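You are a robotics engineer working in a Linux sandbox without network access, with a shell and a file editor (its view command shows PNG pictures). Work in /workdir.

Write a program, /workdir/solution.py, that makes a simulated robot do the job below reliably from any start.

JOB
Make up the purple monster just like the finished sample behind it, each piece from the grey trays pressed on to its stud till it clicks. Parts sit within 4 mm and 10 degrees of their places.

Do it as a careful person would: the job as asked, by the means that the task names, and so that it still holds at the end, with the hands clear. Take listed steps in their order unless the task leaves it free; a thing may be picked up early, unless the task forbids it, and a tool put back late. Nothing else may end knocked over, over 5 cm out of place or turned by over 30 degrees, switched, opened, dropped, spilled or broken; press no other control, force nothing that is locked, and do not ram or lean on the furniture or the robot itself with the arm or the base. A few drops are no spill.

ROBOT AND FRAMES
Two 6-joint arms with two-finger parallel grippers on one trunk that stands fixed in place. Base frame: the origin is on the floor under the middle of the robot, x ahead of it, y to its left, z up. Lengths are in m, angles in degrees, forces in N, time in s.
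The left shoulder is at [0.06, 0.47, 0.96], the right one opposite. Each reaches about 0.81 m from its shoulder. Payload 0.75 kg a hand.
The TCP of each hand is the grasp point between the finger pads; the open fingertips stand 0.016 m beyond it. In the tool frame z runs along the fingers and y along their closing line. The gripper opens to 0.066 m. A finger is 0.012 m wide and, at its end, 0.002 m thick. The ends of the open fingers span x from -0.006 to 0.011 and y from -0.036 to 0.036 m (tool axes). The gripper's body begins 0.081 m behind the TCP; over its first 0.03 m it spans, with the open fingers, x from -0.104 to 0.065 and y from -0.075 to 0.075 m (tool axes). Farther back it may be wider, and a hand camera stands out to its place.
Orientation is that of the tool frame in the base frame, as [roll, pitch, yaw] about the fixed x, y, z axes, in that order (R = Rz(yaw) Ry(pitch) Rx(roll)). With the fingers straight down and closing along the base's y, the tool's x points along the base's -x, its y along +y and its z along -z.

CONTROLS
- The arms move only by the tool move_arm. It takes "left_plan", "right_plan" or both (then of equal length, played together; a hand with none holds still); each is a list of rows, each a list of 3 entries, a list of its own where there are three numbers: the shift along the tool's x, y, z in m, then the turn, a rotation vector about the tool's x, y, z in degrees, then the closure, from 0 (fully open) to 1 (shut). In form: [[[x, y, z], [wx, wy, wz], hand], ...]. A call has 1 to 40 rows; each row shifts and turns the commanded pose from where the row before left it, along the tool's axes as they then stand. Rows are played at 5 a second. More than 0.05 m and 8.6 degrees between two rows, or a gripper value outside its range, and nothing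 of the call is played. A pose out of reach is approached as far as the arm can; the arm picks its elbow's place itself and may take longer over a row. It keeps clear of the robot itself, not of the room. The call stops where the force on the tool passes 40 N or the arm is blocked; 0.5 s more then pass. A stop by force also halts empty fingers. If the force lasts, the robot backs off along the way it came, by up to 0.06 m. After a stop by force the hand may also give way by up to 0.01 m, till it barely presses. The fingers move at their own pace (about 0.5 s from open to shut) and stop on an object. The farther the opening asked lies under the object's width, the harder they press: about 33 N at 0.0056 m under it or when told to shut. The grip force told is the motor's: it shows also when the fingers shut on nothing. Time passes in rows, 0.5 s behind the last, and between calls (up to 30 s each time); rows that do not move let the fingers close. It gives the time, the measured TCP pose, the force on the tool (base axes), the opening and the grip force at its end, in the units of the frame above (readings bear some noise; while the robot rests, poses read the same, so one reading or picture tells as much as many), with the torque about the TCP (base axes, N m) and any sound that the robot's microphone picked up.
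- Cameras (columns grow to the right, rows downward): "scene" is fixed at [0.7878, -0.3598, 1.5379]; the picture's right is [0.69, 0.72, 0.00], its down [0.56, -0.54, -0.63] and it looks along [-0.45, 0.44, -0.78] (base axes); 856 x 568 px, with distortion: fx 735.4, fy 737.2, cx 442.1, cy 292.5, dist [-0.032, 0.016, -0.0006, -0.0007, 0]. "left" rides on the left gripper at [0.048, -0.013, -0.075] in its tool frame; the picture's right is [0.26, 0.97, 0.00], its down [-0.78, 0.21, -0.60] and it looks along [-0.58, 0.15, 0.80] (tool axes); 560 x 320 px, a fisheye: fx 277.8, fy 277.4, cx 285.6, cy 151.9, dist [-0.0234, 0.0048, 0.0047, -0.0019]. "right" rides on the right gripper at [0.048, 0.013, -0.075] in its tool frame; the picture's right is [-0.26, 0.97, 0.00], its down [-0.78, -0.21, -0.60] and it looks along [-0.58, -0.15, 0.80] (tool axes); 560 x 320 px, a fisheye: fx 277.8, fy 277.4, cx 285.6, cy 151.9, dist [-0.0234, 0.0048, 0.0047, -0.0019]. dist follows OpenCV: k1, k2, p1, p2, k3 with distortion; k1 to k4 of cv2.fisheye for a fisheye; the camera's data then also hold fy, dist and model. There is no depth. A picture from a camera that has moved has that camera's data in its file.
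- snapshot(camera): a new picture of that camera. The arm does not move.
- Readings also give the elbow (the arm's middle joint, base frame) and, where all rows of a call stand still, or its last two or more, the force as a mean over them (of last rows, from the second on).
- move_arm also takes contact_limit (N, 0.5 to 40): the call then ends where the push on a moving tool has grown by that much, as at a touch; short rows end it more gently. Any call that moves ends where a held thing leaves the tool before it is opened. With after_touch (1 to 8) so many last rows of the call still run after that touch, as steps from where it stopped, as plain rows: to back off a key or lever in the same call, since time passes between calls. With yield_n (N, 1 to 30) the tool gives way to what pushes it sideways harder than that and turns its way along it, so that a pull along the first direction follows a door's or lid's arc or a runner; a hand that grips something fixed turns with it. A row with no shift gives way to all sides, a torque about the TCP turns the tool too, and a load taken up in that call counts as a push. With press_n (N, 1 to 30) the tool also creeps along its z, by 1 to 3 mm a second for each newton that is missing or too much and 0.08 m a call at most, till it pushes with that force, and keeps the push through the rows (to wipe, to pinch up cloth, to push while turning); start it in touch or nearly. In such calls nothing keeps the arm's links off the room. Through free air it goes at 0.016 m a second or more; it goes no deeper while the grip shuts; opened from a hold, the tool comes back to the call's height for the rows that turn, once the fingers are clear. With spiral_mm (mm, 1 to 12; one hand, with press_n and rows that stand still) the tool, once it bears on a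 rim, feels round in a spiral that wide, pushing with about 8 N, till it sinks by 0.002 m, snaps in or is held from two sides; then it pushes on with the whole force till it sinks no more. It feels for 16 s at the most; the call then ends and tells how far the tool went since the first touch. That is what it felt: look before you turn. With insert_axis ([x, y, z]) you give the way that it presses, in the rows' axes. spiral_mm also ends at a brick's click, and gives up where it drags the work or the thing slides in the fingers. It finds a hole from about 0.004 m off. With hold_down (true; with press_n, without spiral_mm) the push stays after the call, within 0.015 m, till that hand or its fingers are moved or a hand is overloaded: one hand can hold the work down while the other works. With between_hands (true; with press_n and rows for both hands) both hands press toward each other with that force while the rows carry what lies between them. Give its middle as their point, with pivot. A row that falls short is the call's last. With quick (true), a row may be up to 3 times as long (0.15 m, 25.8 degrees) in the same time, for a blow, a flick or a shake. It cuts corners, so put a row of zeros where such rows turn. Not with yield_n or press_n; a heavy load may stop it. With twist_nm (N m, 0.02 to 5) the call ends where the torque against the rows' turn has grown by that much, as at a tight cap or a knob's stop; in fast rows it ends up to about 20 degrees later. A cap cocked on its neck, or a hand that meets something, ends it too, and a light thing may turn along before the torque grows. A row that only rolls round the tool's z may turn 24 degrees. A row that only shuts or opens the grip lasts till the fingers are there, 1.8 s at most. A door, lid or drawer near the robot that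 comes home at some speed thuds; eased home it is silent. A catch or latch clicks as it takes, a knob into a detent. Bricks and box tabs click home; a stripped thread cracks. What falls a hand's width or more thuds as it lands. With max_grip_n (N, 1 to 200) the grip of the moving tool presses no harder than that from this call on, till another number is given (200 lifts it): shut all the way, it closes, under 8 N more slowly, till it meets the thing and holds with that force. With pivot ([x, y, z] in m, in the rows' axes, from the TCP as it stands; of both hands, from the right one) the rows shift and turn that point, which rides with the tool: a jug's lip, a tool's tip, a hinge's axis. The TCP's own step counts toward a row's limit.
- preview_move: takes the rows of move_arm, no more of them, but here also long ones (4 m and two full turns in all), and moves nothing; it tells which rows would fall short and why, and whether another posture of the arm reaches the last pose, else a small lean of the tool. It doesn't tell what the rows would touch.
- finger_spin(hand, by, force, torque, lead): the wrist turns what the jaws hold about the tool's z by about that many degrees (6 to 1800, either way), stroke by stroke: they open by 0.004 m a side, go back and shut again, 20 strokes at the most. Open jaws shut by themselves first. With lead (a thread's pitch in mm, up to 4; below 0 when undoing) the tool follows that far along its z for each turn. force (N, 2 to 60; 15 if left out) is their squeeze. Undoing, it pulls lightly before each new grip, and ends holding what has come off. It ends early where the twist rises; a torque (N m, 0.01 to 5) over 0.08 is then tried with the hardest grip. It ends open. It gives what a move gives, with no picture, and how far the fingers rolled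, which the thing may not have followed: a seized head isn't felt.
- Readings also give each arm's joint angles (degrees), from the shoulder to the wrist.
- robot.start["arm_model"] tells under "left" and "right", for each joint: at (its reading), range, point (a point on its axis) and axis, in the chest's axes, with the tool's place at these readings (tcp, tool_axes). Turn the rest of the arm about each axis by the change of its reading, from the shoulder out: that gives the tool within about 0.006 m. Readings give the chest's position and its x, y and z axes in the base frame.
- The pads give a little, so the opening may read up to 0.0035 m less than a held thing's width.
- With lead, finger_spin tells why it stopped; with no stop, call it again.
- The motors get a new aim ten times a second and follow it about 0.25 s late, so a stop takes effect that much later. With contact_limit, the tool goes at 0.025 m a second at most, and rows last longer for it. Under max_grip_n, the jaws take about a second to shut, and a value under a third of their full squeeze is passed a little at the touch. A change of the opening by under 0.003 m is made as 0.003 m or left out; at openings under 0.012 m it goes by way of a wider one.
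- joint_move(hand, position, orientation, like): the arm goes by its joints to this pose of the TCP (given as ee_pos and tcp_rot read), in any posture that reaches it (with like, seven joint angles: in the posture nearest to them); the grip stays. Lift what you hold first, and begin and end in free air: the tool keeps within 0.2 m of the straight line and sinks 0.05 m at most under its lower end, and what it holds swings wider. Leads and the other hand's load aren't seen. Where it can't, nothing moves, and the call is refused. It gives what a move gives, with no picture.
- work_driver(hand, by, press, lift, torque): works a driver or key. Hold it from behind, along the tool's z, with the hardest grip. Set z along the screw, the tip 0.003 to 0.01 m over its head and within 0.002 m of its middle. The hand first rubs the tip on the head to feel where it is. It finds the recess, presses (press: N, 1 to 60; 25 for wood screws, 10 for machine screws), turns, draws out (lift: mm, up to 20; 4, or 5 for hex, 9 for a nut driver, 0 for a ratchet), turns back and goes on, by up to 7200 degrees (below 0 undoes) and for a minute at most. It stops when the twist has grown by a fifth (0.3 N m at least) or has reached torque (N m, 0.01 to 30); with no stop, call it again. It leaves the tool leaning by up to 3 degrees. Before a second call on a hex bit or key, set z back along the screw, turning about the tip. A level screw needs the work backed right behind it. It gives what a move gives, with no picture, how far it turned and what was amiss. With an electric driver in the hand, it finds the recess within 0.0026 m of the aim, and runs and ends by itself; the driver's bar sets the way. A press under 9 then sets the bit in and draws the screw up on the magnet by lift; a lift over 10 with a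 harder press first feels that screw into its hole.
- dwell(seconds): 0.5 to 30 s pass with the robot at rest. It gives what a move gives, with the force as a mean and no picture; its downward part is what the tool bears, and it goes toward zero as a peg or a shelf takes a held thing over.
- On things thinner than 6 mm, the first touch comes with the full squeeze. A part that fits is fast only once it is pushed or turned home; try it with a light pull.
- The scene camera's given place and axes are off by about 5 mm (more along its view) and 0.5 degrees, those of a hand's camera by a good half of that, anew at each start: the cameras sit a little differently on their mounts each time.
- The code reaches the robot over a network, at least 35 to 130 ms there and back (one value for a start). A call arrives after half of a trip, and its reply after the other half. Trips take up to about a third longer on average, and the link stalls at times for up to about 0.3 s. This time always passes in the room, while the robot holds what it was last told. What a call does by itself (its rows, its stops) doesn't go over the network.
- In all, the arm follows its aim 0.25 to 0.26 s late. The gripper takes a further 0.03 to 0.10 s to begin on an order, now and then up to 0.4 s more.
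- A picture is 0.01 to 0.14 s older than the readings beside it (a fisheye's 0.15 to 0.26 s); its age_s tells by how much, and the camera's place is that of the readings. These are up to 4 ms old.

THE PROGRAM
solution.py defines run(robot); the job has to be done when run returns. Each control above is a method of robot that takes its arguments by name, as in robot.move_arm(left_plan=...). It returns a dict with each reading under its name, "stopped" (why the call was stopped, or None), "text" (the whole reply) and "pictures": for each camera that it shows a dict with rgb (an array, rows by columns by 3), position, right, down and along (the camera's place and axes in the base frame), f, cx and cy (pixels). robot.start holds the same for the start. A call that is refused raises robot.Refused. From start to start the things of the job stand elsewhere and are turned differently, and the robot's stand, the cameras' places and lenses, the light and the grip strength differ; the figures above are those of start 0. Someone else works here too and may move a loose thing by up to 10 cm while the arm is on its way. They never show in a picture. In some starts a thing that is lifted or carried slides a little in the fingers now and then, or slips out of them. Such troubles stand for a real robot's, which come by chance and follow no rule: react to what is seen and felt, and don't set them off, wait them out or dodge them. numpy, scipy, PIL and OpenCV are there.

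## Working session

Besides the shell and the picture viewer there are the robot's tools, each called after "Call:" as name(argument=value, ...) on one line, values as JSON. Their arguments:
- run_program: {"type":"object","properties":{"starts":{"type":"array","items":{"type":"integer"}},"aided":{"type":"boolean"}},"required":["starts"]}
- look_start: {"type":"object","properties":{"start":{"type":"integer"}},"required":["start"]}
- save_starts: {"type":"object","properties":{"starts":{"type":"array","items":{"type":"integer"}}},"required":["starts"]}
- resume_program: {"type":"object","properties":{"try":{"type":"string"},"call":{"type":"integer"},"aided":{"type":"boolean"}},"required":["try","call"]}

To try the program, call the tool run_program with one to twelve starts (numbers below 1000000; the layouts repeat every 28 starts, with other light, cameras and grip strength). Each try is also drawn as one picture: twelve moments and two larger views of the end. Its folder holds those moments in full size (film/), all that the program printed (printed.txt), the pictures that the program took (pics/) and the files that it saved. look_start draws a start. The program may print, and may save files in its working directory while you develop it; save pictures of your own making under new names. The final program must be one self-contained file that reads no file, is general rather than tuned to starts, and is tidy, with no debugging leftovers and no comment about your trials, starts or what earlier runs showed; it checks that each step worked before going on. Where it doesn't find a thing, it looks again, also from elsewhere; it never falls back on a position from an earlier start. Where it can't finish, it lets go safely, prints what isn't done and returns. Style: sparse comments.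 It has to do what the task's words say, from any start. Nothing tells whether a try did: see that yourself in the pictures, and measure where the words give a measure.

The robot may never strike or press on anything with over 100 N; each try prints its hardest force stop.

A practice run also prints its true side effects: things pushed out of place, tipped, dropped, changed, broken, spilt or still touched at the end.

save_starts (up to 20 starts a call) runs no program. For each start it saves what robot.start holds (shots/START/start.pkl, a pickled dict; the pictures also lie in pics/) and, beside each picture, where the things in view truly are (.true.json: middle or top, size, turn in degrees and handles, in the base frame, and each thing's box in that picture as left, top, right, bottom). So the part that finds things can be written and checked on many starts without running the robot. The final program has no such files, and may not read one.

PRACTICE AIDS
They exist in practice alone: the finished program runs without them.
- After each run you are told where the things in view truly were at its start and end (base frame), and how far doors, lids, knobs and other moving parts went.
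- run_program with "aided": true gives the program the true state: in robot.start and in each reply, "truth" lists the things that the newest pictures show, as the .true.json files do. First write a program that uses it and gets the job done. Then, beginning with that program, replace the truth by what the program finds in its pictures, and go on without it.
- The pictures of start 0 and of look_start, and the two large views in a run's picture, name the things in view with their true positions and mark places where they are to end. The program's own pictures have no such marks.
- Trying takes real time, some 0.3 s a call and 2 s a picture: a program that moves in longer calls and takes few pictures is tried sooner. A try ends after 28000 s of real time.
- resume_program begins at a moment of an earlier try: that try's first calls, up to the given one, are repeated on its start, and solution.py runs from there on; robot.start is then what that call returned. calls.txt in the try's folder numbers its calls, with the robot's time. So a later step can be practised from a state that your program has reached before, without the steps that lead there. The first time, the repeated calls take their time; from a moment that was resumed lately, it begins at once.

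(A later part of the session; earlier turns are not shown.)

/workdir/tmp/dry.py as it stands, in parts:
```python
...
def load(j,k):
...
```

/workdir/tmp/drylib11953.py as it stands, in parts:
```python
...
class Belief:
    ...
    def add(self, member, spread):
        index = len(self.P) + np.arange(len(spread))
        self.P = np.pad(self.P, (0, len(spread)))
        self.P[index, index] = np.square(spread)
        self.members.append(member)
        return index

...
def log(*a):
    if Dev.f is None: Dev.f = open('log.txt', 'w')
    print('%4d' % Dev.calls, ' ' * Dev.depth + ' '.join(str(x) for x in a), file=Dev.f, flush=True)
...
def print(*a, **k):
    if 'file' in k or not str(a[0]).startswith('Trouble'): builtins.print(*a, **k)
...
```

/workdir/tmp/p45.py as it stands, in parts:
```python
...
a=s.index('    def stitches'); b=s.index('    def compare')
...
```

```bash
cd /workdir; cat src/b_vision.py; ls runs/044_start137/pics | wc -l; ls runs/044_start137/pics | head -30 | tr '\n' ' '; python - <<'E'
import cv2,glob,numpy as np,json
fs=sorted(glob.glob('/workdir/runs/044_start137/pics/*_right.png'))
print(len(fs),[f.split('/')[-1][:3] for f in fs])
E
```

```text
# ---------------------------------------------------------------- pictures

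# hue, hue tolerance, least saturation
HUES = {'purple': (269, 24, .36), 'teal': (177, 18, .45), 'yellow': (45, 11, .52), 'red': (1, 12, .48),
        'green': (83, 20, .45), 'pink': (335, 14, .40), 'blue': (221, 12, .48), 'orange': (20, 10, .55)}
SEEN = 0.42
NEARBY = np.mgrid[-2:3, -2:3].T
CHROMA = np.array([[1, -1, 0], [.577, .577, -1.155], [.2, .2, .2]], np.float32)


def sample(image, U):
    U = U.astype(np.float32)
    return cv2.remap(image, U[..., 0], U[..., 1], cv2.INTER_LINEAR, borderMode=cv2.BORDER_REPLICATE)


def told_pose(picture):
    axes = np.c_[picture['right'], picture['down'], picture['along']]
    return pose(Rotation.from_matrix(axes).as_matrix(), picture['position'])


class View:
    """One picture with its lens; points are in the camera's frame."""

    def __init__(self, picture):
        self.fisheye = picture.get('model') == 'fisheye'
        self.focus = np.array([picture['f'], picture.get('fy', picture['f'])])
        self.middle = np.array([picture['cx'], picture['cy']])
        self.dist = np.array(picture.get('dist', np.zeros(5)), float)
        self.rgb = cv2.GaussianBlur(picture['rgb'].astype(np.float32) / 255, (0, 0), 0.6)
        self.hsv = cv2.split(cv2.cvtColor(self.rgb, cv2.COLOR_RGB2HSV))
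        self.size = np.array(self.rgb.shape[1::-1])
        self.masks = {}

    def swell(self, angle):
        return 1 + sum(k * angle ** (2 * i + 2) for i, k in enumerate(self.dist[:4]))

    def project(self, Y):
        if self.fisheye:
            r = norm(Y[..., :2]) + 1e-12
            angle = np.minimum(np.arctan2(r, Y[..., 2]), 1.35)
            return self.middle + self.focus * Y[..., :2] * (angle * self.swell(angle) / r)[..., None]
        x = Y[..., :2] / np.maximum(Y[..., 2:], 1e-3)
        r2 = np.minimum((x * x).sum(-1), 1)[..., None]
        skew = self.dist[[3, 2]]
        x = x * (1 + self.dist[0] * r2 + self.dist[1] * r2 ** 2 + 2 * (x @ skew)[..., None]) + r2 * skew
        return self.middle + self.focus * x

    def rays(self, U):
        x = (np.atleast_2d(U) - self.middle) / self.focus
        if self.fisheye:
            angle = r = norm(x) + 1e-12
            for _ in range(5):
                angle = r / self.swell(angle)
            return np.c_[x * (np.sin(angle) / r)[:, None], np.cos(angle)]
        return unit(np.c_[cv2.undistortPoints(x[:, None], np.eye(3), self.dist)[:, 0], np.ones(len(x))])

    def within(self, U, border=5):
        return ((U > border) & (U < self.size - 1 - border)).all(-1)

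    def mask(self, *colours):
        """Where the colours are; for white, pale and black a measure in which a step of 1 is a clear edge."""
        if colours not in self.masks:
            hue, saturation, value = self.hsv
            if len(colours) > 1:
                m = np.max([self.mask(c) for c in colours], 0)
            elif colours[0] == 'not purple':
                m = 1 - self.mask('purple')
            elif colours[0] == 'dark':
                m = (value < 0.5) & (saturation < 0.35)
            elif colours[0] == 'white':
                m = np.log(np.maximum(value * (1 - 1.7 * saturation), 0) + 0.12) / 0.45
            elif colours[0] == 'pale':
                red, _, blue = cv2.split(self.rgb + 0.03)
                m = np.where((saturation < 0.3) & (value > 0.2), np.clip(np.log(blue / red), -0.5, 0.1), -0.5) / 0.2
            elif colours[0] == 'black':
                m = -np.log(value + 0.05) / 0.6
            elif colours[0] == 'grey':
                red, _, blue = cv2.split(self.rgb)
                m = (red < 0.7 * np.percentile(red, 88)) & (red < 1.12 * blue) & (saturation < 0.5)
            else:
                middle, tolerance, least = HUES[colours[0]]
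                m = (np.abs((hue - middle + 180) % 360 - 180) < tolerance) & (saturation > least) & (value > 0.14)
            self.masks[colours] = m.astype(np.float32)
        return self.masks[colours]

    def fields(self, colours):
        """The masks that may show an edge of these colours: white in the shade is only paler than the table."""
        return [self.mask(*colours)] + ([self.mask('pale')] if colours == ('white',) else [])

    def outline(self, solid, T):
        """Points of the solid on its outline, their pixels and the outward normals there."""
        Y = apply(T, solid.points)
        flat = Y @ axes_along(unit(apply(T, solid.centre)))
        if flat[:, 2].min() < 0.005:
            return np.zeros((0, 3)), np.zeros((0, 2)), np.zeros((0, 2))
        ring = cv2.convexHull((1000 * flat[:, :2] / flat[:, 2:]).astype(np.float32), returnPoints=False)[:, 0]
        ring = np.r_[ring, ring[0]]
        run = np.r_[0, np.cumsum(norm(np.diff(unit(Y[ring]), axis=0)))]
        count = int(np.clip(run[-1] * self.focus[0] / 2, 12, 240))
        at = np.arange(count) * run[-1] / count
        X = np.stack([np.interp(at, run, solid.points[ring, k]) for k in range(3)], 1)
        U = self.project(apply(T, X))
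        N = unit(np.roll(U, -1, 0) - np.roll(U, 1, 0))[:, ::-1] * [1, -1]
        return X, U, N * np.sign(((U - U.mean(0)) * N).sum())

    def strips(self, image, U, N, steps):
        P = U[:, None] + N[:, None] * steps[:, None]
        along = (N[:, ::-1] * [-1, 1])[:, None]
        return (sample(image, P - along) + sample(image, P) + sample(image, P + along)) / 3

    def edges(self, colours, U, N, reach):
        """Where the colours end along each normal, to a fraction of a pixel, and which of these are clear."""
        steps = np.arange(-reach - 4, reach + 4.1, 0.5)
        total = np.cumsum([self.strips(field, U, N, steps) for field in self.fields(colours)], -1)
        total, j = np.pad(total, ((0, 0), (0, 0), (1, 0))), np.arange(8, len(steps) - 8)
        score = (2 * total[..., j] - total[..., j - 8] - total[..., j + 8]).max(0) / 8
        best = np.argmax(score / np.maximum(score.max(1), 1)[:, None] - 0.15 * (steps[j] / reach) ** 2, 1)
        E = U + N * (steps[j][best] - 0.25)[:, None]
        for _ in range(2):
            c = self.strips(self.rgb, E, N, np.arange(-4, 4.1, 0.5))
            if colours[0] not in ('white', 'black', 'grey', 'dark'):
                c = c @ CHROMA.T
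            outer = c[:, -4:].mean(1)
            step = c[:, :4].mean(1) - outer
            share = np.einsum('ijk,ik->ij', c[:, 4:-4] - outer[:, None], step) / (norm(step)[:, None] ** 2 + 1e-9)
            E = E + N * (np.clip(share, -0.1, 1.1).sum(1) / 2 - 2.25)[:, None]
        return E, (score[np.arange(len(U)), best] > 0.55) & (norm(step) > 0.06) & self.within(E)

    def planes(self, E, N):
        """Normals of the planes through the lens that touch the outline at E."""
        M = unit(np.cross(self.rays(E), self.rays(E + N[:, ::-1] * [-1, 1])))
        return M * np.sign((M * self.rays(E + N)).sum(1))[:, None]

    def match(self, colours, U, N, shifts, depth):
        """How well an outline parts its colours from the rest, at each shift."""
        P = U[None] + shifts[:, None]
        steps = [sample(field, P - N * depth) - sample(field, P + N * depth) for field in self.fields(colours)]
        return (np.clip(np.max(steps, 0), -1, 1) * self.within(P, 0)).mean(1)
530
000_left.json 000_left.png 000_right.json 000_right.png 000_scene.json 000_scene.png 006_left.json 006_left.png 009_left.json 009_left.png 011_left.json 011_left.png 014_left.json 014_left.png 017_left.json 017_left.png 019_left.json 019_left.png 024_right.json 024_right.png 026_right.json 026_right.png 029_right.json 029_right.png 031_right.json 031_right.png 034_right.json 034_right.png 036_right.json 036_right.png 66 ['000', '024', '026', '029', '031', '034', '036', '078', '080', '115', '117', '120', '122', '127', '130', '138', '140', '142', '186', '188', '246', '248', '289', '291', '343', '345', '412', '414', '467', '469', '508', '510', '574', '576', '590', '592', '607', '609', '624', '626', '640', '642', '657', '659', '676', '678', '684', '686', '693', '722', '724', '729', '731', '737', '820',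 '822', '837', '839', '853', '855', '876', '878', '892', '895', '909', '911']
```

```bash
cd /workdir; python - <<'E'
import cv2,glob,numpy as np
d='/workdir/runs/044_start137/pics/'
L=['029_right','031_right','034_right','036_right','574_right','576_right']
ims=[cv2.putText(cv2.imread(d+x+'.png'),x,(5,15),0,.5,(255,255,0),1) for x in L]
cv2.imwrite('tmp/z.png',np.vstack([np.hstack(ims[i:i+2]) for i in range(0,6,2)]))
E
```

```text
(no output)
```

View /workdir/tmp/z.png

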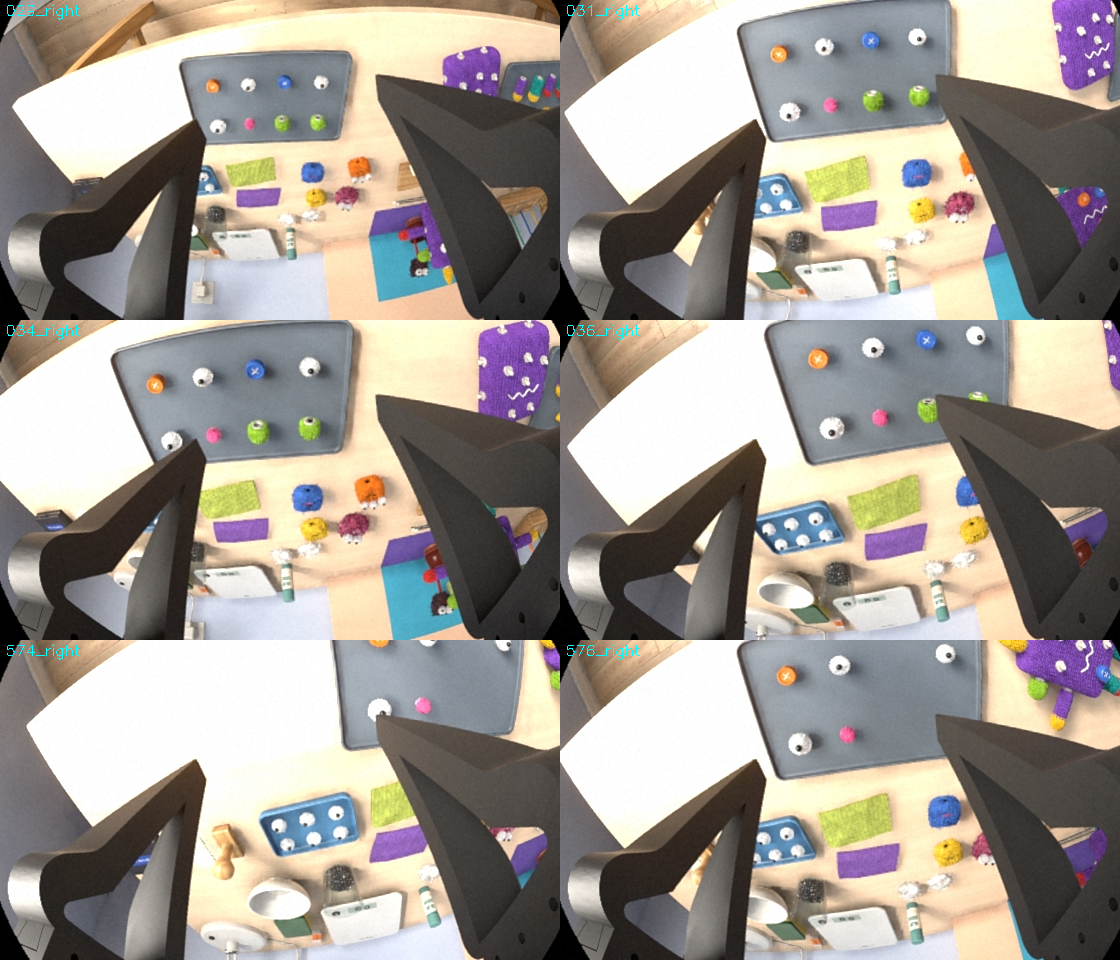

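```bash
cd /workdir; python - <<'E'
import cv2,glob,numpy as np
d='/workdir/runs/044_start137/pics/'
for n,(x,y) in (('031_right',(219,54)),('034_right',(155,65)),('036_right',(258,38)),('576_right',(227,36))):
    im=cv2.imread(d+n+'.png')[...,::-1]; f=cv2.GaussianBlur(im.astype(np.float32)/255,(0,0),.6); hsv=cv2.cvtColor(f,cv2.COLOR_RGB2HSV)
    yy,xx=np.mgrid[:320,:560]; m=np.hypot(xx-x,yy-y)<7.5
    print(n,'hue',np.percentile(hsv[m][:,0],[10,30,50,70,90]).round(),'sat',np.percentile(hsv[m][:,1],[10,30,50,70,90]).round(2),'rgb',np.median(im[m],0))
E
ls tmp/*.py | tr '\n' ' '; ls shots | wc -l; ls runs | wc -l; du -sh runs
```

```text
031_right hue [28. 31. 33. 35. 39.] sat [0.46 0.59 0.65 0.69 0.72] rgb [252. 176.  84.]
034_right hue [26. 28. 31. 32. 35.] sat [0.48 0.62 0.68 0.7  0.75] rgb [252. 169.  79.]
036_right hue [30. 32. 33. 34. 39.] sat [0.41 0.6  0.66 0.68 0.73] rgb [254. 175.  85.]
576_right hue [29. 31. 32. 33. 38.] sat [0.38 0.59 0.65 0.68 0.71] rgb [254. 176.  88.]
tmp/a1.py tmp/a2.py tmp/a3.py tmp/a4.py tmp/a5.py tmp/a6.py tmp/a7.py tmp/ba.py tmp/bodyba.py tmp/btn.py tmp/camerr.py tmp/col.py tmp/crop.py tmp/dry.py tmp/dry2.py tmp/dry3.py tmp/dry4.py tmp/dry5.py tmp/drylib11953.py tmp/drylib11954.py tmp/drylib7069.py tmp/ds.py tmp/dv.py tmp/e.py tmp/e1.py tmp/ed.py tmp/final.py tmp/fing.py tmp/fs.py tmp/held.py tmp/j1.py tmp/j2.py tmp/j3.py tmp/j4.py tmp/k1.py tmp/l1.py tmp/lay.py tmp/lg.py tmp/lib.py tmp/mm.py tmp/mont.py tmp/nudge.py tmp/p4.py tmp/p40.py tmp/p41.py tmp/p42.py tmp/p43.py tmp/p44.py tmp/p45.py tmp/p46.py tmp/plot.py tmp/pushes.py tmp/q1.py tmp/q2.py tmp/q3.py tmp/replay.py tmp/replib.py tmp/rp.py tmp/rr.py tmp/s1.py tmp/sb.py tmp/sheet.py tmp/slide.py tmp/slides.py tmp/sm.py tmp/sol_crowd.py tmp/st.py tmp/stlib.py tmp/sv.py tmp/t1.py tmp/t2.py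 tmp/t3.py tmp/t4.py tmp/t5.py tmp/t6.py tmp/t7.py tmp/t8.py tmp/top.py tmp/vm.py tmp/z.py 28
142
9.8G	runs
```

Call:
save_starts(starts=[1000,1001,1002,1003,1004,1005,1006,1007,1008,1009,1010,1011,1012,1013,1014,1015,1016,1017,1018,1019])

```text
shots/1000: start.pkl, pics/000_scene.true.json, pics/000_right.true.json, pics/000_left.true.json
shots/1001: start.pkl, pics/000_scene.true.json, pics/000_right.true.json, pics/000_left.true.json
shots/1002: start.pkl, pics/000_scene.true.json, pics/000_right.true.json, pics/000_left.true.json
shots/1003: start.pkl, pics/000_scene.true.json, pics/000_right.true.json, pics/000_left.true.json
shots/1004: start.pkl, pics/000_scene.true.json, pics/000_right.true.json, pics/000_left.true.json
shots/1005: start.pkl, pics/000_scene.true.json, pics/000_right.true.json, pics/000_left.true.json
shots/1006: start.pkl, pics/000_scene.true.json, pics/000_right.true.json, pics/000_left.true.json
shots/1007: start.pkl, pics/000_scene.true.json, pics/000_right.true.json, pics/000_left.true.json
shots/1008: start.pkl, pics/000_scene.true.json, pics/000_right.true.json, pics/000_left.true.json
shots/1009: start.pkl, pics/000_scene.true.json, pics/000_right.true.json, pics/000_left.true.json
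shots/1010: start.pkl, pics/000_scene.true.json, pics/000_right.true.json, pics/000_left.true.json
shots/1011: start.pkl, pics/000_scene.true.json, pics/000_right.true.json, pics/000_left.true.json
shots/1012: start.pkl, pics/000_scene.true.json, pics/000_right.true.json, pics/000_left.true.json
shots/1013: start.pkl, pics/000_scene.true.json, pics/000_right.true.json, pics/000_left.true.json
shots/1014: start.pkl, pics/000_scene.true.json, pics/000_right.true.json, pics/000_left.true.json
shots/1015: start.pkl, pics/000_scene.true.json, pics/000_right.true.json, pics/000_left.true.json
shots/1016: start.pkl, pics/000_scene.true.json, pics/000_right.true.json, pics/000_left.true.json
shots/1017: start.pkl, pics/000_scene.true.json, pics/000_right.true.json, pics/000_left.true.json
shots/1018: start.pkl, pics/000_scene.true.json, pics/000_right.true.json, pics/000_left.true.json
shots/1019: start.pkl, pics/000_scene.true.json, pics/000_right.true.json, pics/000_left.true.json
```

```bash
cd /workdir; cat tmp/col.py | cut -c1-240; ls shots/1000 shots/1000/pics; python -c "
import json; t=json.load(open('shots/1000/pics/000_right.true.json')); print(type(t), str(t)[:900])"; cat dev/dbg.py | cut -c1-200
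```

```text
import sys; sys.path.insert(0,'/workdir/dev')
from base import *
import json, collections
np.set_printoptions(precision=2)
st=collections.defaultdict(list)
for s in range(28):
    d=pickle.load(open(f'shots/{s}/start.pkl','rb'))
    for c in ['left','right','scene']:
        im=d['pictures'][c]['rgb']; hsv=cv2.cvtColor(cv2.GaussianBlur(im,(0,0),0.7).astype(np.float32)/255,cv2.COLOR_RGB2HSV)
        for t in json.load(open(f'shots/{s}/pics/000_{c}.true.json'))['things']:
            if 'box' not in t: continue
            l,tp,r,b=t['box']; 
            if min(r-l,b-tp)<10: continue
            n=t['name'].replace('monster ','')
            w,h=r-l,b-tp
            if 'arm' in n or 'leg' in n:
                P=hsv[tp:b,l:r].reshape(-1,3); P=P[P[:,1]>0.45]
                for nm,(a,bb) in dict(red=(340,375),yellow=(33,65),teal=(150,200),purple=(245,300)).items():
                    H=(P[:,0]-a)%360; Q=P[H<bb-a].copy(); Q[:,0]=(Q[:,0]-a)%360+a
                    if len(Q)>25 and (nm in n or (nm=='teal' and 'leg' in n) or (nm=='purple' and 'arm' in n)): st[(c=='scene',nm)].append(np.median(Q,0))
                continue
            P=hsv[tp+h//3:b-h//3,l+w//3:r-w//3].reshape(-1,3).copy()
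            if n=='belly button': n+='b' if np.median(P[:,0])>100 else 'o'
            st[(c=='scene',n)].append(np.median(P,0))
for k in sorted(st):
    A=np.array(st[k]); print(k,len(A),'H',np.percentile(A[:,0],[0,5,50,95,100]).round(),'S',np.percentile(A[:,1],[0,5,50,95,100]),'V',np.percentile(A[:,2],[0,5,50,95,100]))
ims=[cv2.imread(f'shots/{s}/pics/000_left.png') for s in range(28)]
ims=[cv2.resize(i,None,fx=.75,fy=.75,interpolation=cv2.INTER_AREA) for i in ims]
cv2.imwrite('tmp/z.png',np.vstack([np.hstack(ims[k:k+4]) for k in range(0,28,4)]))
shots/1000:
pics
start.pkl

shots/1000/pics:
000_left.json
000_left.png
000_left.true.json
000_right.json
000_right.png
000_right.true.json
000_scene.json
000_scene.png
000_scene.true.json
<class 'dict'> {'time_s': 0.0, 'things': [{'name': 'monster body', 'centre': [0.41, 0.211, 0.771], 'size': [0.115, 0.14, 0.042], 'yaw': 38.0, 'tilt': 0, 'foot_top_z': [0.75, 0.792], 'box': [452, -104, 590, 83]}, {'name': 'monster big eye', 'centre': [0.395, -0.204, 0.766], 'size': [0.025, 0.025, 0.025], 'yaw': -97.0, 'tilt': 0, 'foot_top_z': [0.754, 0.779], 'box': [214, 38, 240, 63]}, {'name': 'monster nose', 'centre': [0.401, -0.15, 0.762], 'size': [0.017, 0.017, 0.017], 'yaw': -97.0, 'tilt': 0, 'foot_top_z': [0.754, 0.771], 'box': [271, 30, 288, 47]}, {'name': 'monster small eye', 'centre': [0.335, -0.026, 0.765], 'size': [0.019, 0.019, 0.023], 'yaw': -97.0, 'tilt': 0, 'foot_top_z': [0.754, 0.777], 'box': [365, -61, 390, -37]}, {'name': 'monster belly button', 'centre': [0.328, -0.081, 0.76], 'size': [0.019, 0.019, 0.012], 'yaw': -97.0, 'tilt': 0, 'foot_top_z': [0.754, 0.766], 'box': [312, -55, 335, 


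# ---- development helpers
import pickle, time, sys, os, traceback
np.set_printoptions(precision=2, suppress=True, linewidth=200)
def draw(sight, name=None, scale=1.5):
    v = sight.view
    im = cv2.resize((v.rgb[:, :, ::-1] * 255).astype(np.uint8), None, fx=scale, fy=scale)
    sight.places()
    pt = lambda u: tuple(((u + .5) * scale - .5).round().astype(int).tolist())
    for k, (f, s, _) in enumerate(sight.parts):
        if s.colours:
            for u in sight.in_sight(k)[1]: cv2.circle(im, pt(u), 0, (0, 0, 255), -1)
    for f in getattr(sight, 'found', []):
        for u in f[3]: cv2.circle(im, pt(u), 0, (0, 255, 0), -1)
    im = im[::-1, ::-1].copy() if v.fisheye else im
    if name: cv2.imwrite(name, im, [cv2.IMWRITE_JPEG_QUALITY, 88])
    return im
```

Call:
save_starts(starts=[1020,1021,1022,1023,1024,1025,1026,1027,1028,1029,1030,1031,1032,1033,1034,1035,1036,1037,1038,1039])

```text
shots/1020: start.pkl, pics/000_scene.true.json, pics/000_right.true.json, pics/000_left.true.json
shots/1021: start.pkl, pics/000_scene.true.json, pics/000_right.true.json, pics/000_left.true.json
shots/1022: start.pkl, pics/000_scene.true.json, pics/000_right.true.json, pics/000_left.true.json
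shots/1023: start.pkl, pics/000_scene.true.json, pics/000_right.true.json, pics/000_left.true.json
shots/1024: start.pkl, pics/000_scene.true.json, pics/000_right.true.json, pics/000_left.true.json
shots/1025: start.pkl, pics/000_scene.true.json, pics/000_right.true.json, pics/000_left.true.json
shots/1026: start.pkl, pics/000_scene.true.json, pics/000_right.true.json, pics/000_left.true.json
shots/1027: start.pkl, pics/000_scene.true.json, pics/000_right.true.json, pics/000_left.true.json
shots/1028: start.pkl, pics/000_scene.true.json, pics/000_right.true.json, pics/000_left.true.json
shots/1029: start.pkl, pics/000_scene.true.json, pics/000_right.true.json, pics/000_left.true.json
shots/1030: start.pkl, pics/000_scene.true.json, pics/000_right.true.json, pics/000_left.true.json
shots/1031: start.pkl, pics/000_scene.true.json, pics/000_right.true.json, pics/000_left.true.json
shots/1032: start.pkl, pics/000_scene.true.json, pics/000_right.true.json, pics/000_left.true.json
shots/1033: start.pkl, pics/000_scene.true.json, pics/000_right.true.json, pics/000_left.true.json
shots/1034: start.pkl, pics/000_scene.true.json, pics/000_right.true.json, pics/000_left.true.json
shots/1035: start.pkl, pics/000_scene.true.json, pics/000_right.true.json, pics/000_left.true.json
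shots/1036: start.pkl, pics/000_scene.true.json, pics/000_right.true.json, pics/000_left.true.json
shots/1037: start.pkl, pics/000_scene.true.json, pics/000_right.true.json, pics/000_left.true.json
shots/1038: start.pkl, pics/000_scene.true.json, pics/000_right.true.json, pics/000_left.true.json
shots/1039: start.pkl, pics/000_scene.true.json, pics/000_right.true.json, pics/000_left.true.json
```

Call:
save_starts(starts=[1040,1041,1042,1043,1044,1045,1046,1047,1048,1049,1050,1051,1052,1053,1054,1055,1056,1057,1058,1059])

```text
shots/1040: start.pkl, pics/000_scene.true.json, pics/000_right.true.json, pics/000_left.true.json
shots/1041: start.pkl, pics/000_scene.true.json, pics/000_right.true.json, pics/000_left.true.json
shots/1042: start.pkl, pics/000_scene.true.json, pics/000_right.true.json, pics/000_left.true.json
shots/1043: start.pkl, pics/000_scene.true.json, pics/000_right.true.json, pics/000_left.true.json
shots/1044: start.pkl, pics/000_scene.true.json, pics/000_right.true.json, pics/000_left.true.json
shots/1045: start.pkl, pics/000_scene.true.json, pics/000_right.true.json, pics/000_left.true.json
shots/1046: start.pkl, pics/000_scene.true.json, pics/000_right.true.json, pics/000_left.true.json
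shots/1047: start.pkl, pics/000_scene.true.json, pics/000_right.true.json, pics/000_left.true.json
shots/1048: start.pkl, pics/000_scene.true.json, pics/000_right.true.json, pics/000_left.true.json
shots/1049: start.pkl, pics/000_scene.true.json, pics/000_right.true.json, pics/000_left.true.json
shots/1050: start.pkl, pics/000_scene.true.json, pics/000_right.true.json, pics/000_left.true.json
shots/1051: start.pkl, pics/000_scene.true.json, pics/000_right.true.json, pics/000_left.true.json
shots/1052: start.pkl, pics/000_scene.true.json, pics/000_right.true.json, pics/000_left.true.json
shots/1053: start.pkl, pics/000_scene.true.json, pics/000_right.true.json, pics/000_left.true.json
shots/1054: start.pkl, pics/000_scene.true.json, pics/000_right.true.json, pics/000_left.true.json
shots/1055: start.pkl, pics/000_scene.true.json, pics/000_right.true.json, pics/000_left.true.json
shots/1056: start.pkl, pics/000_scene.true.json, pics/000_right.true.json, pics/000_left.true.json
shots/1057: start.pkl, pics/000_scene.true.json, pics/000_right.true.json, pics/000_left.true.json
shots/1058: start.pkl, pics/000_scene.true.json, pics/000_right.true.json, pics/000_left.true.json
shots/1059: start.pkl, pics/000_scene.true.json, pics/000_right.true.json, pics/000_left.true.json
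```

Call:
save_starts(starts=[1060,1061,1062,1063,1064,1065,1066,1067,1068,1069,1070,1071,1072,1073,1074,1075,1076,1077,1078,1079])

```text
shots/1060: start.pkl, pics/000_scene.true.json, pics/000_right.true.json, pics/000_left.true.json
shots/1061: start.pkl, pics/000_scene.true.json, pics/000_right.true.json, pics/000_left.true.json
shots/1062: start.pkl, pics/000_scene.true.json, pics/000_right.true.json, pics/000_left.true.json
shots/1063: start.pkl, pics/000_scene.true.json, pics/000_right.true.json, pics/000_left.true.json
shots/1064: start.pkl, pics/000_scene.true.json, pics/000_right.true.json, pics/000_left.true.json
shots/1065: start.pkl, pics/000_scene.true.json, pics/000_right.true.json, pics/000_left.true.json
shots/1066: start.pkl, pics/000_scene.true.json, pics/000_right.true.json, pics/000_left.true.json
shots/1067: start.pkl, pics/000_scene.true.json, pics/000_right.true.json, pics/000_left.true.json
shots/1068: start.pkl, pics/000_scene.true.json, pics/000_right.true.json, pics/000_left.true.json
shots/1069: start.pkl, pics/000_scene.true.json, pics/000_right.true.json, pics/000_left.true.json
shots/1070: start.pkl, pics/000_scene.true.json, pics/000_right.true.json, pics/000_left.true.json
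shots/1071: start.pkl, pics/000_scene.true.json, pics/000_right.true.json, pics/000_left.true.json
shots/1072: start.pkl, pics/000_scene.true.json, pics/000_right.true.json, pics/000_left.true.json
shots/1073: start.pkl, pics/000_scene.true.json, pics/000_right.true.json, pics/000_left.true.json
shots/1074: start.pkl, pics/000_scene.true.json, pics/000_right.true.json, pics/000_left.true.json
shots/1075: start.pkl, pics/000_scene.true.json, pics/000_right.true.json, pics/000_left.true.json
shots/1076: start.pkl, pics/000_scene.true.json, pics/000_right.true.json, pics/000_left.true.json
shots/1077: start.pkl, pics/000_scene.true.json, pics/000_right.true.json, pics/000_left.true.json
shots/1078: start.pkl, pics/000_scene.true.json, pics/000_right.true.json, pics/000_left.true.json
shots/1079: start.pkl, pics/000_scene.true.json, pics/000_right.true.json, pics/000_left.true.json
```

Call:
save_starts(starts=[1080,1081,1082,1083,1084,1085,1086,1087,1088,1089,1090,1091,1092,1093,1094,1095,1096,1097,1098,1099])

```text
shots/1080: start.pkl, pics/000_scene.true.json, pics/000_right.true.json, pics/000_left.true.json
shots/1081: start.pkl, pics/000_scene.true.json, pics/000_right.true.json, pics/000_left.true.json
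shots/1082: start.pkl, pics/000_scene.true.json, pics/000_right.true.json, pics/000_left.true.json
shots/1083: start.pkl, pics/000_scene.true.json, pics/000_right.true.json, pics/000_left.true.json
shots/1084: start.pkl, pics/000_scene.true.json, pics/000_right.true.json, pics/000_left.true.json
shots/1085: start.pkl, pics/000_scene.true.json, pics/000_right.true.json, pics/000_left.true.json
shots/1086: start.pkl, pics/000_scene.true.json, pics/000_right.true.json, pics/000_left.true.json
shots/1087: start.pkl, pics/000_scene.true.json, pics/000_right.true.json, pics/000_left.true.json
shots/1088: start.pkl, pics/000_scene.true.json, pics/000_right.true.json, pics/000_left.true.json
shots/1089: start.pkl, pics/000_scene.true.json, pics/000_right.true.json, pics/000_left.true.json
shots/1090: start.pkl, pics/000_scene.true.json, pics/000_right.true.json, pics/000_left.true.json
shots/1091: start.pkl, pics/000_scene.true.json, pics/000_right.true.json, pics/000_left.true.json
shots/1092: start.pkl, pics/000_scene.true.json, pics/000_right.true.json, pics/000_left.true.json
shots/1093: start.pkl, pics/000_scene.true.json, pics/000_right.true.json, pics/000_left.true.json
shots/1094: start.pkl, pics/000_scene.true.json, pics/000_right.true.json, pics/000_left.true.json
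shots/1095: start.pkl, pics/000_scene.true.json, pics/000_right.true.json, pics/000_left.true.json
shots/1096: start.pkl, pics/000_scene.true.json, pics/000_right.true.json, pics/000_left.true.json
shots/1097: start.pkl, pics/000_scene.true.json, pics/000_right.true.json, pics/000_left.true.json
shots/1098: start.pkl, pics/000_scene.true.json, pics/000_right.true.json, pics/000_left.true.json
shots/1099: start.pkl, pics/000_scene.true.json, pics/000_right.true.json, pics/000_left.true.json
```

Call:
save_starts(starts=[1100,1101,1102,1103,1104,1105,1106,1107,1108,1109,1110,1111,1112,1113,1114,1115,1116,1117,1118,1119])

```text
shots/1100: start.pkl, pics/000_scene.true.json, pics/000_right.true.json, pics/000_left.true.json
shots/1101: start.pkl, pics/000_scene.true.json, pics/000_right.true.json, pics/000_left.true.json
shots/1102: start.pkl, pics/000_scene.true.json, pics/000_right.true.json, pics/000_left.true.json
shots/1103: start.pkl, pics/000_scene.true.json, pics/000_right.true.json, pics/000_left.true.json
shots/1104: start.pkl, pics/000_scene.true.json, pics/000_right.true.json, pics/000_left.true.json
shots/1105: start.pkl, pics/000_scene.true.json, pics/000_right.true.json, pics/000_left.true.json
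shots/1106: start.pkl, pics/000_scene.true.json, pics/000_right.true.json, pics/000_left.true.json
shots/1107: start.pkl, pics/000_scene.true.json, pics/000_right.true.json, pics/000_left.true.json
shots/1108: start.pkl, pics/000_scene.true.json, pics/000_right.true.json, pics/000_left.true.json
shots/1109: start.pkl, pics/000_scene.true.json, pics/000_right.true.json, pics/000_left.true.json
shots/1110: start.pkl, pics/000_scene.true.json, pics/000_right.true.json, pics/000_left.true.json
shots/1111: start.pkl, pics/000_scene.true.json, pics/000_right.true.json, pics/000_left.true.json
shots/1112: start.pkl, pics/000_scene.true.json, pics/000_right.true.json, pics/000_left.true.json
shots/1113: start.pkl, pics/000_scene.true.json, pics/000_right.true.json, pics/000_left.true.json
shots/1114: start.pkl, pics/000_scene.true.json, pics/000_right.true.json, pics/000_left.true.json
shots/1115: start.pkl, pics/000_scene.true.json, pics/000_right.true.json, pics/000_left.true.json
shots/1116: start.pkl, pics/000_scene.true.json, pics/000_right.true.json, pics/000_left.true.json
shots/1117: start.pkl, pics/000_scene.true.json, pics/000_right.true.json, pics/000_left.true.json
shots/1118: start.pkl, pics/000_scene.true.json, pics/000_right.true.json, pics/000_left.true.json
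shots/1119: start.pkl, pics/000_scene.true.json, pics/000_right.true.json, pics/000_left.true.json
```

```bash
cd /workdir; cat > tmp/expo.py <<'E'
import cv2,glob,numpy as np,re,json
rows=[]; seen=set()
for d in sorted(glob.glob('/workdir/shots/*'))+sorted(glob.glob('/workdir/runs/*_start*')):
    n=int(re.search(r'(\d+)$',d)[1])
    if n in seen: continue
    for c in ('left','right'):
        im=cv2.imread(f'{d}/pics/000_{c}.png')
        if im is None or im.shape[0]!=320: continue
        seen.add(n); a=im[:140,100:460].reshape(-1,3).astype(float); br=a[a[:,2]>=np.percentile(a[:,2],70)]
        rows.append((n,c,(a.max(1)>248).mean(),*np.median(br,0)[::-1],d))
print(len(seen))
f=lambda r:'%d%s %.2f (%d %d %d)'%(r[0],r[1][0],*r[2:6])
print('clipped',[f(r) for r in sorted(rows,key=lambda r:-r[2])[:14]])
print('bright',[f(r) for r in sorted(rows,key=lambda r:-r[4])[:14]])
print('dark',[f(r) for r in sorted(rows,key=lambda r:r[3])[:10]])
print('warm',[f(r) for r in sorted(rows,key=lambda r:r[5]/r[3])[:8]])
print('cold',[f(r) for r in sorted(rows,key=lambda r:-r[5]/r[3])[:8]])
print([f(r) for r in rows if r[0] in (137,122,119)])
E
python tmp/expo.py
```

```text
203
clipped ['1078l 0.71 (255 255 253)', '42l 0.66 (255 251 222)', '126l 0.64 (255 254 238)', '1043l 0.61 (255 245 206)', '8l 0.61 (255 248 209)', '114l 0.59 (255 255 244)', '35l 0.56 (255 255 217)', '1016l 0.56 (255 255 242)', '1038l 0.55 (255 254 230)', '119r 0.55 (255 254 232)', '1094l 0.55 (255 255 224)', '1015l 0.53 (255 253 229)', '115r 0.53 (255 255 253)', '121l 0.53 (255 255 247)']
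bright ['1006r 0.33 (255 255 248)', '1015r 0.44 (252 255 243)', '1016l 0.56 (255 255 242)', '1019r 0.28 (255 255 243)', '1022r 0.36 (255 255 254)', '1031l 0.42 (255 255 225)', '1031r 0.48 (255 255 223)', '1037r 0.50 (255 255 236)', '1047l 0.34 (255 255 234)', '1047r 0.36 (255 255 254)', '1055l 0.53 (255 255 242)', '1055r 0.44 (255 255 245)', '1065r 0.47 (255 255 236)', '1075r 0.30 (255 255 230)']
dark ['21r 0.00 (165 156 142)', '1084r 0.00 (169 154 138)', '16l 0.00 (184 162 143)', '10r 0.00 (188 170 156)', '1011r 0.00 (188 163 142)', '31r 0.00 (188 169 150)', '23l 0.00 (189 180 164)', '1044r 0.00 (191 181 161)', '16r 0.00 (192 168 145)', '124l 0.00 (192 166 145)']
warm ['136r 0.08 (233 189 150)', '1108r 0.03 (208 171 137)', '43r 0.19 (251 205 167)', '5l 0.23 (252 209 168)', '122l 0.33 (255 216 172)', '46l 0.10 (245 207 167)', '1024r 0.09 (213 174 147)', '1049l 0.15 (249 209 172)']
cold ['1011l 0.00 (219 235 226)', '1058r 0.26 (254 254 254)', '1022r 0.36 (255 255 254)', '1047r 0.36 (255 255 254)', '121r 0.43 (255 255 254)', '1078l 0.71 (255 255 253)', '1112r 0.45 (255 255 253)', '115r 0.53 (255 255 253)']
['119l 0.32 (254 232 198)', '119r 0.55 (255 254 232)', '122l 0.33 (255 216 172)', '122r 0.00 (219 190 169)', '137l 0.00 (210 188 164)', '137r 0.46 (255 255 233)']
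```

```bash
cd /workdir; cat > tmp/col2.py <<'E'
import cv2,glob,numpy as np,json,collections,pickle
np.set_printoptions(precision=2,suppress=True,linewidth=200)
W={'red':(340,385),'yellow':(28,70),'teal':(150,205),'purple':(240,310),'green':(55,115),'pink':(300,360),'blue':(190,245),'orange':(5,50)}
D=collections.defaultdict(list)
for d in sorted(glob.glob('shots/*')):
    for c in ('left','right'):
        im=cv2.imread(f'{d}/pics/000_{c}.png')[...,::-1]; f=cv2.GaussianBlur(im.astype(np.float32)/255,(0,0),.6); hsv=cv2.cvtColor(f,cv2.COLOR_RGB2HSV)
        for t in json.load(open(f'{d}/pics/000_{c}.true.json'))['things']:
            if 'box' not in t or t['centre'][2]>.79 or not t['name'].startswith('monster'): continue
            l,tp,r,b=t['box']; n=t['name']
            if l<0 or tp<0 or r>560 or b>320 or min(r-l,b-tp)<9: continue
            cols=['purple'] if 'body' in n else ['green'] if 'ear' in n else ['pink'] if 'nose' in n else ['yellow'] if 'horn' in n else ['blue','orange'] if 'belly' in n else [x for x in ('red','yellow') if x in n]+['teal' if 'leg' in n else 'purple'] if 'ed ' in n else []
            P=np.c_[hsv[tp:b,l:r].reshape(-1,3),f[tp:b,l:r].reshape(-1,3)]
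            for k in cols:
                a,e=W[k]; H=(P[:,0]-a)%360; m=(H<e-a)&(P[:,1]>.33)&(P[:,2]>.14); Q=P[m].copy(); Q[:,0]=H[m]+a
                if len(Q)>max(20,(.25 if len(cols)==1 or 'belly' in n else .05)*len(P)): D[k].append((d[6:]+c[0],n[8:],Q,im[max(tp-3,0):b+3,max(l-3,0):r+3]))
pickle.dump(dict(D),open('tmp/col2.pkl','wb'))
H0={'purple': (269, 24, .36), 'teal': (177, 18, .45), 'yellow': (45, 11, .52), 'red': (361, 12, .48),'green': (83, 20, .45), 'pink': (335, 14, .40), 'blue': (221, 12, .48), 'orange': (20, 10, .55)}
for k,L in D.items():
    m,t,s=H0[k]; cov=[((np.abs(Q[:,0]-m)<t)&(Q[:,1]>s)).mean() for _,_,Q,_ in L]
    print(k,len(L),H0[k],'cover',np.percentile(cov,[0,2,10,50]))
    for i in np.argsort(cov)[:4]: print('    ',L[i][:2],'%.2f'%cov[i],np.median(L[i][2][:,:3],0))
    A=np.concatenate([Q[np.random.choice(len(Q),100)] for _,_,Q,_ in L])
    for lo,hi in ((0,.5),(.5,.9),(.9,.97),(.97,1.1)):
        B=A[(A[:,2]>=lo)&(A[:,2]<hi)]
        if len(B)>30: print('   v',lo,len(B),'H',np.percentile(B[:,0],[1,10,50,90,99]).round(),'S',np.percentile(B[:,1],[10,50,90]))
E
python tmp/col2.py
```

```text
purple 431 (269, 24, 0.36) cover [0.87 0.9  0.92 0.95]
     ('1069l', 'red-handed arm') 0.87 [254.84   0.6    0.51]
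     ('1047l', 'red-handed arm') 0.88 [270.94   0.43   0.67]
     ('1017l', 'yellow-handed arm') 0.88 [266.61   0.51   0.58]
     ('1005l', 'yellow-handed arm') 0.88 [266.82   0.42   0.54]
   v 0 11514 H [246. 257. 270. 279. 301.] S [0.37 0.53 0.6 ]
   v 0.5 31458 H [255. 262. 269. 276. 289.] S [0.45 0.57 0.6 ]
   v 0.9 111 H [261. 262. 267. 272. 279.] S [0.48 0.56 0.59]
pink 225 (335, 14, 0.4) cover [0.   0.75 0.81 0.87]
     ('1069l', 'nose') 0.00 [315.56   0.47   0.62]
     ('1020l', 'nose') 0.68 [324.01   0.5    0.59]
     ('1048r', 'nose') 0.71 [323.57   0.49   0.79]
     ('1026r', 'nose') 0.73 [323.8    0.55   0.56]
   v 0 2274 H [313. 324. 334. 341. 346.] S [0.35 0.43 0.56]
   v 0.5 18242 H [319. 328. 335. 340. 344.] S [0.39 0.54 0.6 ]
   v 0.9 1554 H [323. 330. 336. 340. 342.] S [0.47 0.56 0.59]
   v 0.97 430 H [326. 329. 334. 340. 342.] S [0.48 0.54 0.58]
blue 159 (221, 12, 0.48) cover [0.5  0.54 0.63 0.7 ]
     ('1109r', 'belly button') 0.50 [220.82   0.48   0.6 ]
     ('5l', 'belly button') 0.51 [222.75   0.48   0.54]
     ('1049l', 'belly button') 0.54 [222.26   0.49   0.7 ]
     ('1084l', 'belly button') 0.54 [222.88   0.49   0.48]
   v 0 2876 H [215. 218. 220. 223. 226.] S [0.36 0.49 0.65]
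   v 0.5 12744 H [216. 219. 221. 222. 224.] S [0.4  0.56 0.65]
   v 0.9 250 H [217. 219. 221. 223. 224.] S [0.36 0.54 0.65]
yellow 441 (45, 11, 0.52) cover [0.27 0.54 0.67 0.77]
     ('1019r', 'yellow-handed arm') 0.27 [44.17  0.46  0.72]
     ('1117l', 'yellow-handed arm') 0.28 [40.59  0.48  0.58]
     ('1114l', 'horn') 0.29 [56.36  0.54  0.99]
     ('1101l', 'yellow-footed leg') 0.37 [42.45  0.47  0.56]
   v 0 4606 H [32. 37. 42. 48. 58.] S [0.35 0.44 0.59]
   v 0.5 31315 H [33. 41. 44. 49. 61.] S [0.44 0.67 0.83]
   v 0.9 4987 H [39. 43. 46. 50. 56.] S [0.59 0.75 0.82]
   v 0.97 3192 H [42. 44. 48. 54. 60.] S [0.6  0.73 0.81]
red 246 (361, 12, 0.48) cover [0.58 0.66 0.7  0.77]
     ('1069l', 'red-handed arm') 0.58 [350.85   0.6    0.43]
     ('1005l', 'red-footed leg') 0.62 [360.14   0.52   0.56]
     ('1055l', 'red-handed arm') 0.64 [355.44   0.6    0.72]
     ('1065l', 'red-handed arm') 0.64 [359.16   0.62   0.69]
   v 0 6344 H [341. 349. 357. 362. 369.] S [0.36 0.47 0.65]
   v 0.5 17947 H [343. 355. 361. 363. 367.] S [0.48 0.68 0.76]
   v 0.9 261 H [348. 358. 362. 363. 364.] S [0.68 0.73 0.76]
   v 0.97 48 H [356. 358. 362. 364. 364.] S [0.68 0.74 0.77]
teal 268 (177, 18, 0.45) cover [0.5  0.79 0.84 0.87]
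     ('9l', 'red-footed leg') 0.50 [179.     0.44   0.44]
     ('1017l', 'yellow-footed leg') 0.52 [178.89   0.47   0.54]
     ('1045l', 'red-footed leg') 0.56 [178.48   0.46   0.42]
     ('9l', 'yellow-footed leg') 0.76 [179.42   0.59   0.5 ]
   v 0 12424 H [166. 173. 179. 189. 201.] S [0.39 0.63 0.78]
   v 0.5 14369 H [162. 173. 177. 183. 190.] S [0.5  0.71 0.76]
orange 172 (20, 10, 0.55) cover [0.25 0.46 0.58 0.71]
     ('1069l', 'belly button') 0.25 [21.46  0.5   0.71]
     ('13l', 'belly button') 0.33 [21.6   0.51  0.69]
     ('1083l', 'belly button') 0.35 [19.03  0.51  0.64]
     ('1073l', 'belly button') 0.45 [19.95  0.54  0.58]
   v 0 2743 H [12. 15. 20. 22. 24.] S [0.37 0.55 0.75]
   v 0.5 12084 H [15. 18. 22. 24. 25.] S [0.43 0.63 0.76]
   v 0.9 1721 H [19. 21. 23. 25. 27.] S [0.53 0.66 0.76]
   v 0.97 652 H [19. 21. 24. 26. 29.] S [0.46 0.62 0.76]
green 365 (83, 20, 0.45) cover [0.22 0.7  0.77 0.84]
     ('1027l', 'ear') 0.22 [84.41  0.38  0.44]
     ('9l', 'ear') 0.54 [83.87  0.46  0.49]
     ('1089l', 'ear') 0.55 [85.07  0.45  0.69]
     ('1104l', 'ear') 0.56 [77.63  0.46  0.59]
   v 0 9115 H [ 70.  78.  83.  91. 100.] S [0.38 0.57 0.73]
   v 0.5 26922 H [74. 78. 83. 88. 96.] S [0.42 0.64 0.71]
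   v 0.9 419 H [74. 77. 83. 87. 90.] S [0.43 0.62 0.68]
   v 0.97 44 H [69. 72. 76. 84. 86.] S [0.35 0.58 0.66]
```

```bash
cd /workdir; python - <<'E'
import cv2,numpy as np
L=['1069l','1114l','1027l','1078l','1020l','1019r','1117l','1048r']
ims=[cv2.putText(cv2.imread('shots/%s/pics/000_%s.png'%(x[:-1],'left' if x[-1]=='l' else 'right'))[:220],x,(5,15),0,.5,(255,255,0),1) for x in L]
cv2.imwrite('tmp/z.png',np.vstack([np.hstack(ims[i:i+2]) for i in range(0,8,2)]))
E
```

```text
(no output)
```

View /workdir/tmp/z.png

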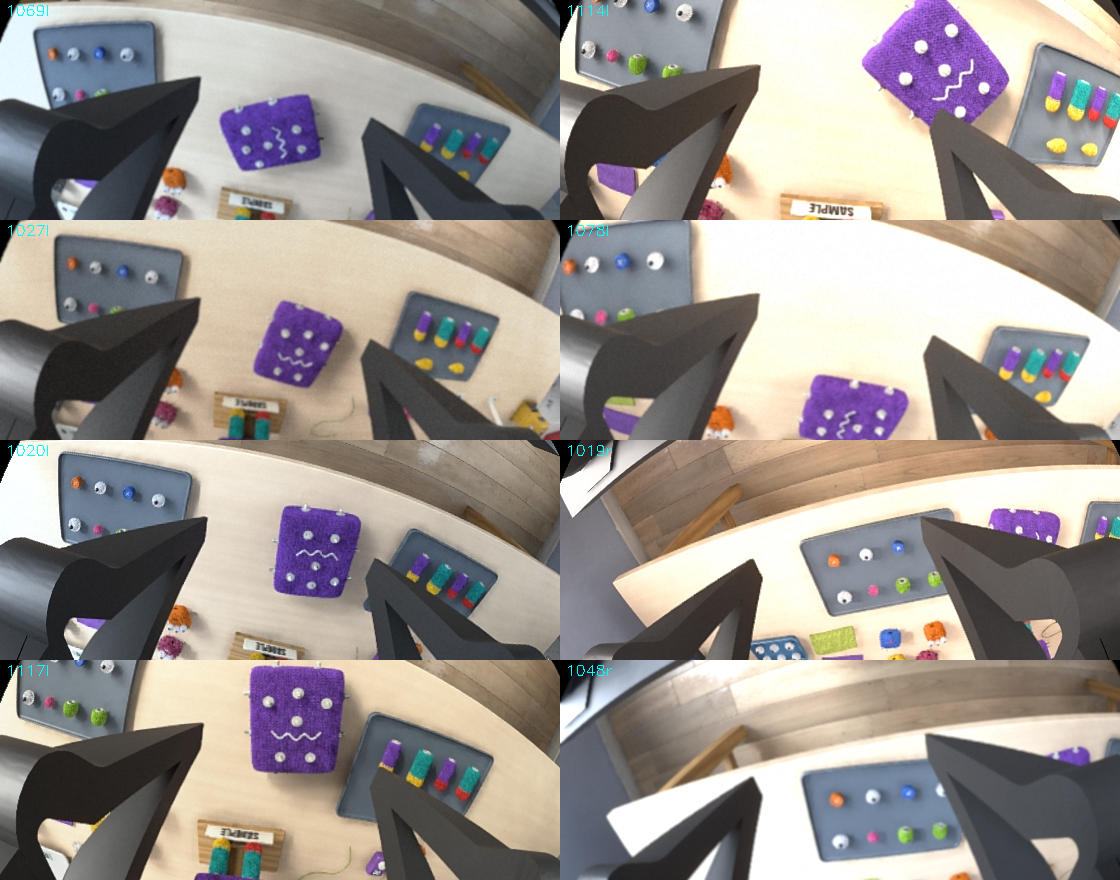

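```bash
cd /workdir; cat > tmp/col3.py <<'E'
import cv2,glob,numpy as np,pickle
np.set_printoptions(precision=3,suppress=True,linewidth=200)
D=pickle.load(open('tmp/col2.pkl','rb')); F={}
for d in sorted(glob.glob('shots/*')):
    for c in ('left','right'):
        f=cv2.GaussianBlur(cv2.imread(f'{d}/pics/000_{c}.png')[...,::-1].astype(np.float32)/255,(0,0),.6); h,s,v=cv2.split(cv2.cvtColor(f,cv2.COLOR_RGB2HSV))
        m=(v<.5)&(v>.08)&(s<.35); m[:130]=0; x=f[m].mean(0); F[d[6:]+c[0]]=np.log(x[[0,2]]/x[1])
A=np.array(list(F.values())); print('finger',A.mean(0),A.std(0),A.min(0),A.max(0),F['1069l'],F['1020l'],F['1048r'])
for k,L in D.items():
    X=np.array([F[a] for a,*_ in L]); hue=np.array([np.median(Q[:,0]) for _,_,Q,_ in L]); out=[]
    for g in (0,.5,1,1.5):
        hs=[]
        for (a,_,Q,_),x in zip(L,X):
            x=x-A.mean(0); q=cv2.cvtColor((Q[None,:,3:6]*np.exp(-g*np.r_[x[0],0,x[1]])).astype(np.float32),cv2.COLOR_RGB2HSV)[0]
            hs.append((np.median((q[:,0]-hue.mean()+180)%360-180),np.median(q[:,1])))
        hs=np.array(hs); out.append('g%.1f H %.1f (%.0f..%.0f) S %.3f'%(g,hs[:,0].std(),hs[:,0].min(),hs[:,0].max(),hs[:,1].std()))
    print(k,' | '.join(out))
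E
python tmp/col3.py; python - <<'E'
import cv2,glob,numpy as np
fs=sorted(glob.glob('/workdir/runs/044_start122/pics/*.png'))[3:30]; print([f.split('/')[-1][:5] for f in fs])
fs=fs[4:16]
ims=[cv2.putText(cv2.resize(cv2.imread(f),None,fx=.7,fy=.7,interpolation=cv2.INTER_AREA),f.split('/')[-1][:5],(5,15),0,.5,(255,255,0),1) for f in fs]
cv2.imwrite('/workdir/tmp/z.png',np.vstack([np.hstack(ims[i:i+3]) for i in range(0,12,3)]))
E
```

```text
finger [ 0.028 -0.003] [0.039 0.04 ] [-0.095 -0.093] [0.134 0.12 ] [-0.095  0.12 ] [-0.048  0.068] [-0.04   0.089]
purple g0.0 H 4.6 (-14..12) S 0.024 | g0.5 H 2.4 (-9..6) S 0.021 | g1.0 H 1.4 (-4..6) S 0.022 | g1.5 H 3.0 (-8..11) S 0.025
pink g0.0 H 4.3 (-20..9) S 0.024 | g0.5 H 2.2 (-9..5) S 0.023 | g1.0 H 1.4 (-4..4) S 0.025 | g1.5 H 3.0 (-11..8) S 0.029
blue g0.0 H 1.1 (-3..3) S 0.030 | g0.5 H 0.7 (-2..2) S 0.027 | g1.0 H 0.6 (-2..2) S 0.034 | g1.5 H 0.9 (-3..3) S 0.046
yellow g0.0 H 2.6 (-7..12) S 0.058 | g0.5 H 2.2 (-5..14) S 0.058 | g1.0 H 2.4 (-5..18) S 0.060 | g1.5 H 3.1 (-6..21) S 0.064
red g0.0 H 2.0 (-9..3) S 0.033 | g0.5 H 1.5 (-6..3) S 0.031 | g1.0 H 1.4 (-4..2) S 0.032 | g1.5 H 1.7 (-6..3) S 0.036
teal g0.0 H 3.4 (-8..11) S 0.040 | g0.5 H 1.8 (-4..6) S 0.040 | g1.0 H 0.6 (-2..2) S 0.041 | g1.5 H 1.9 (-4..5) S 0.044
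orange g0.0 H 1.4 (-4..4) S 0.048 | g0.5 H 1.2 (-3..4) S 0.045 | g1.0 H 1.2 (-3..4) S 0.046 | g1.5 H 1.5 (-4..5) S 0.052
green g0.0 H 3.0 (-7..9) S 0.044 | g0.5 H 1.6 (-5..5) S 0.042 | g1.0 H 0.9 (-4..3) S 0.041 | g1.5 H 1.9 (-5..5) S 0.042
['006_l', '009_l', '011_l', '014_l', '017_l', '019_l', '022_l', '024_l', '030_l', '032_l', '035_l', '038_l', '040_l', '043_l', '047_r', '049_r', '052_r', '054_r', '057_r', '059_r', '063_l', '066_l', '068_l', '078_l', '081_l', '083_l', '089_l']
```

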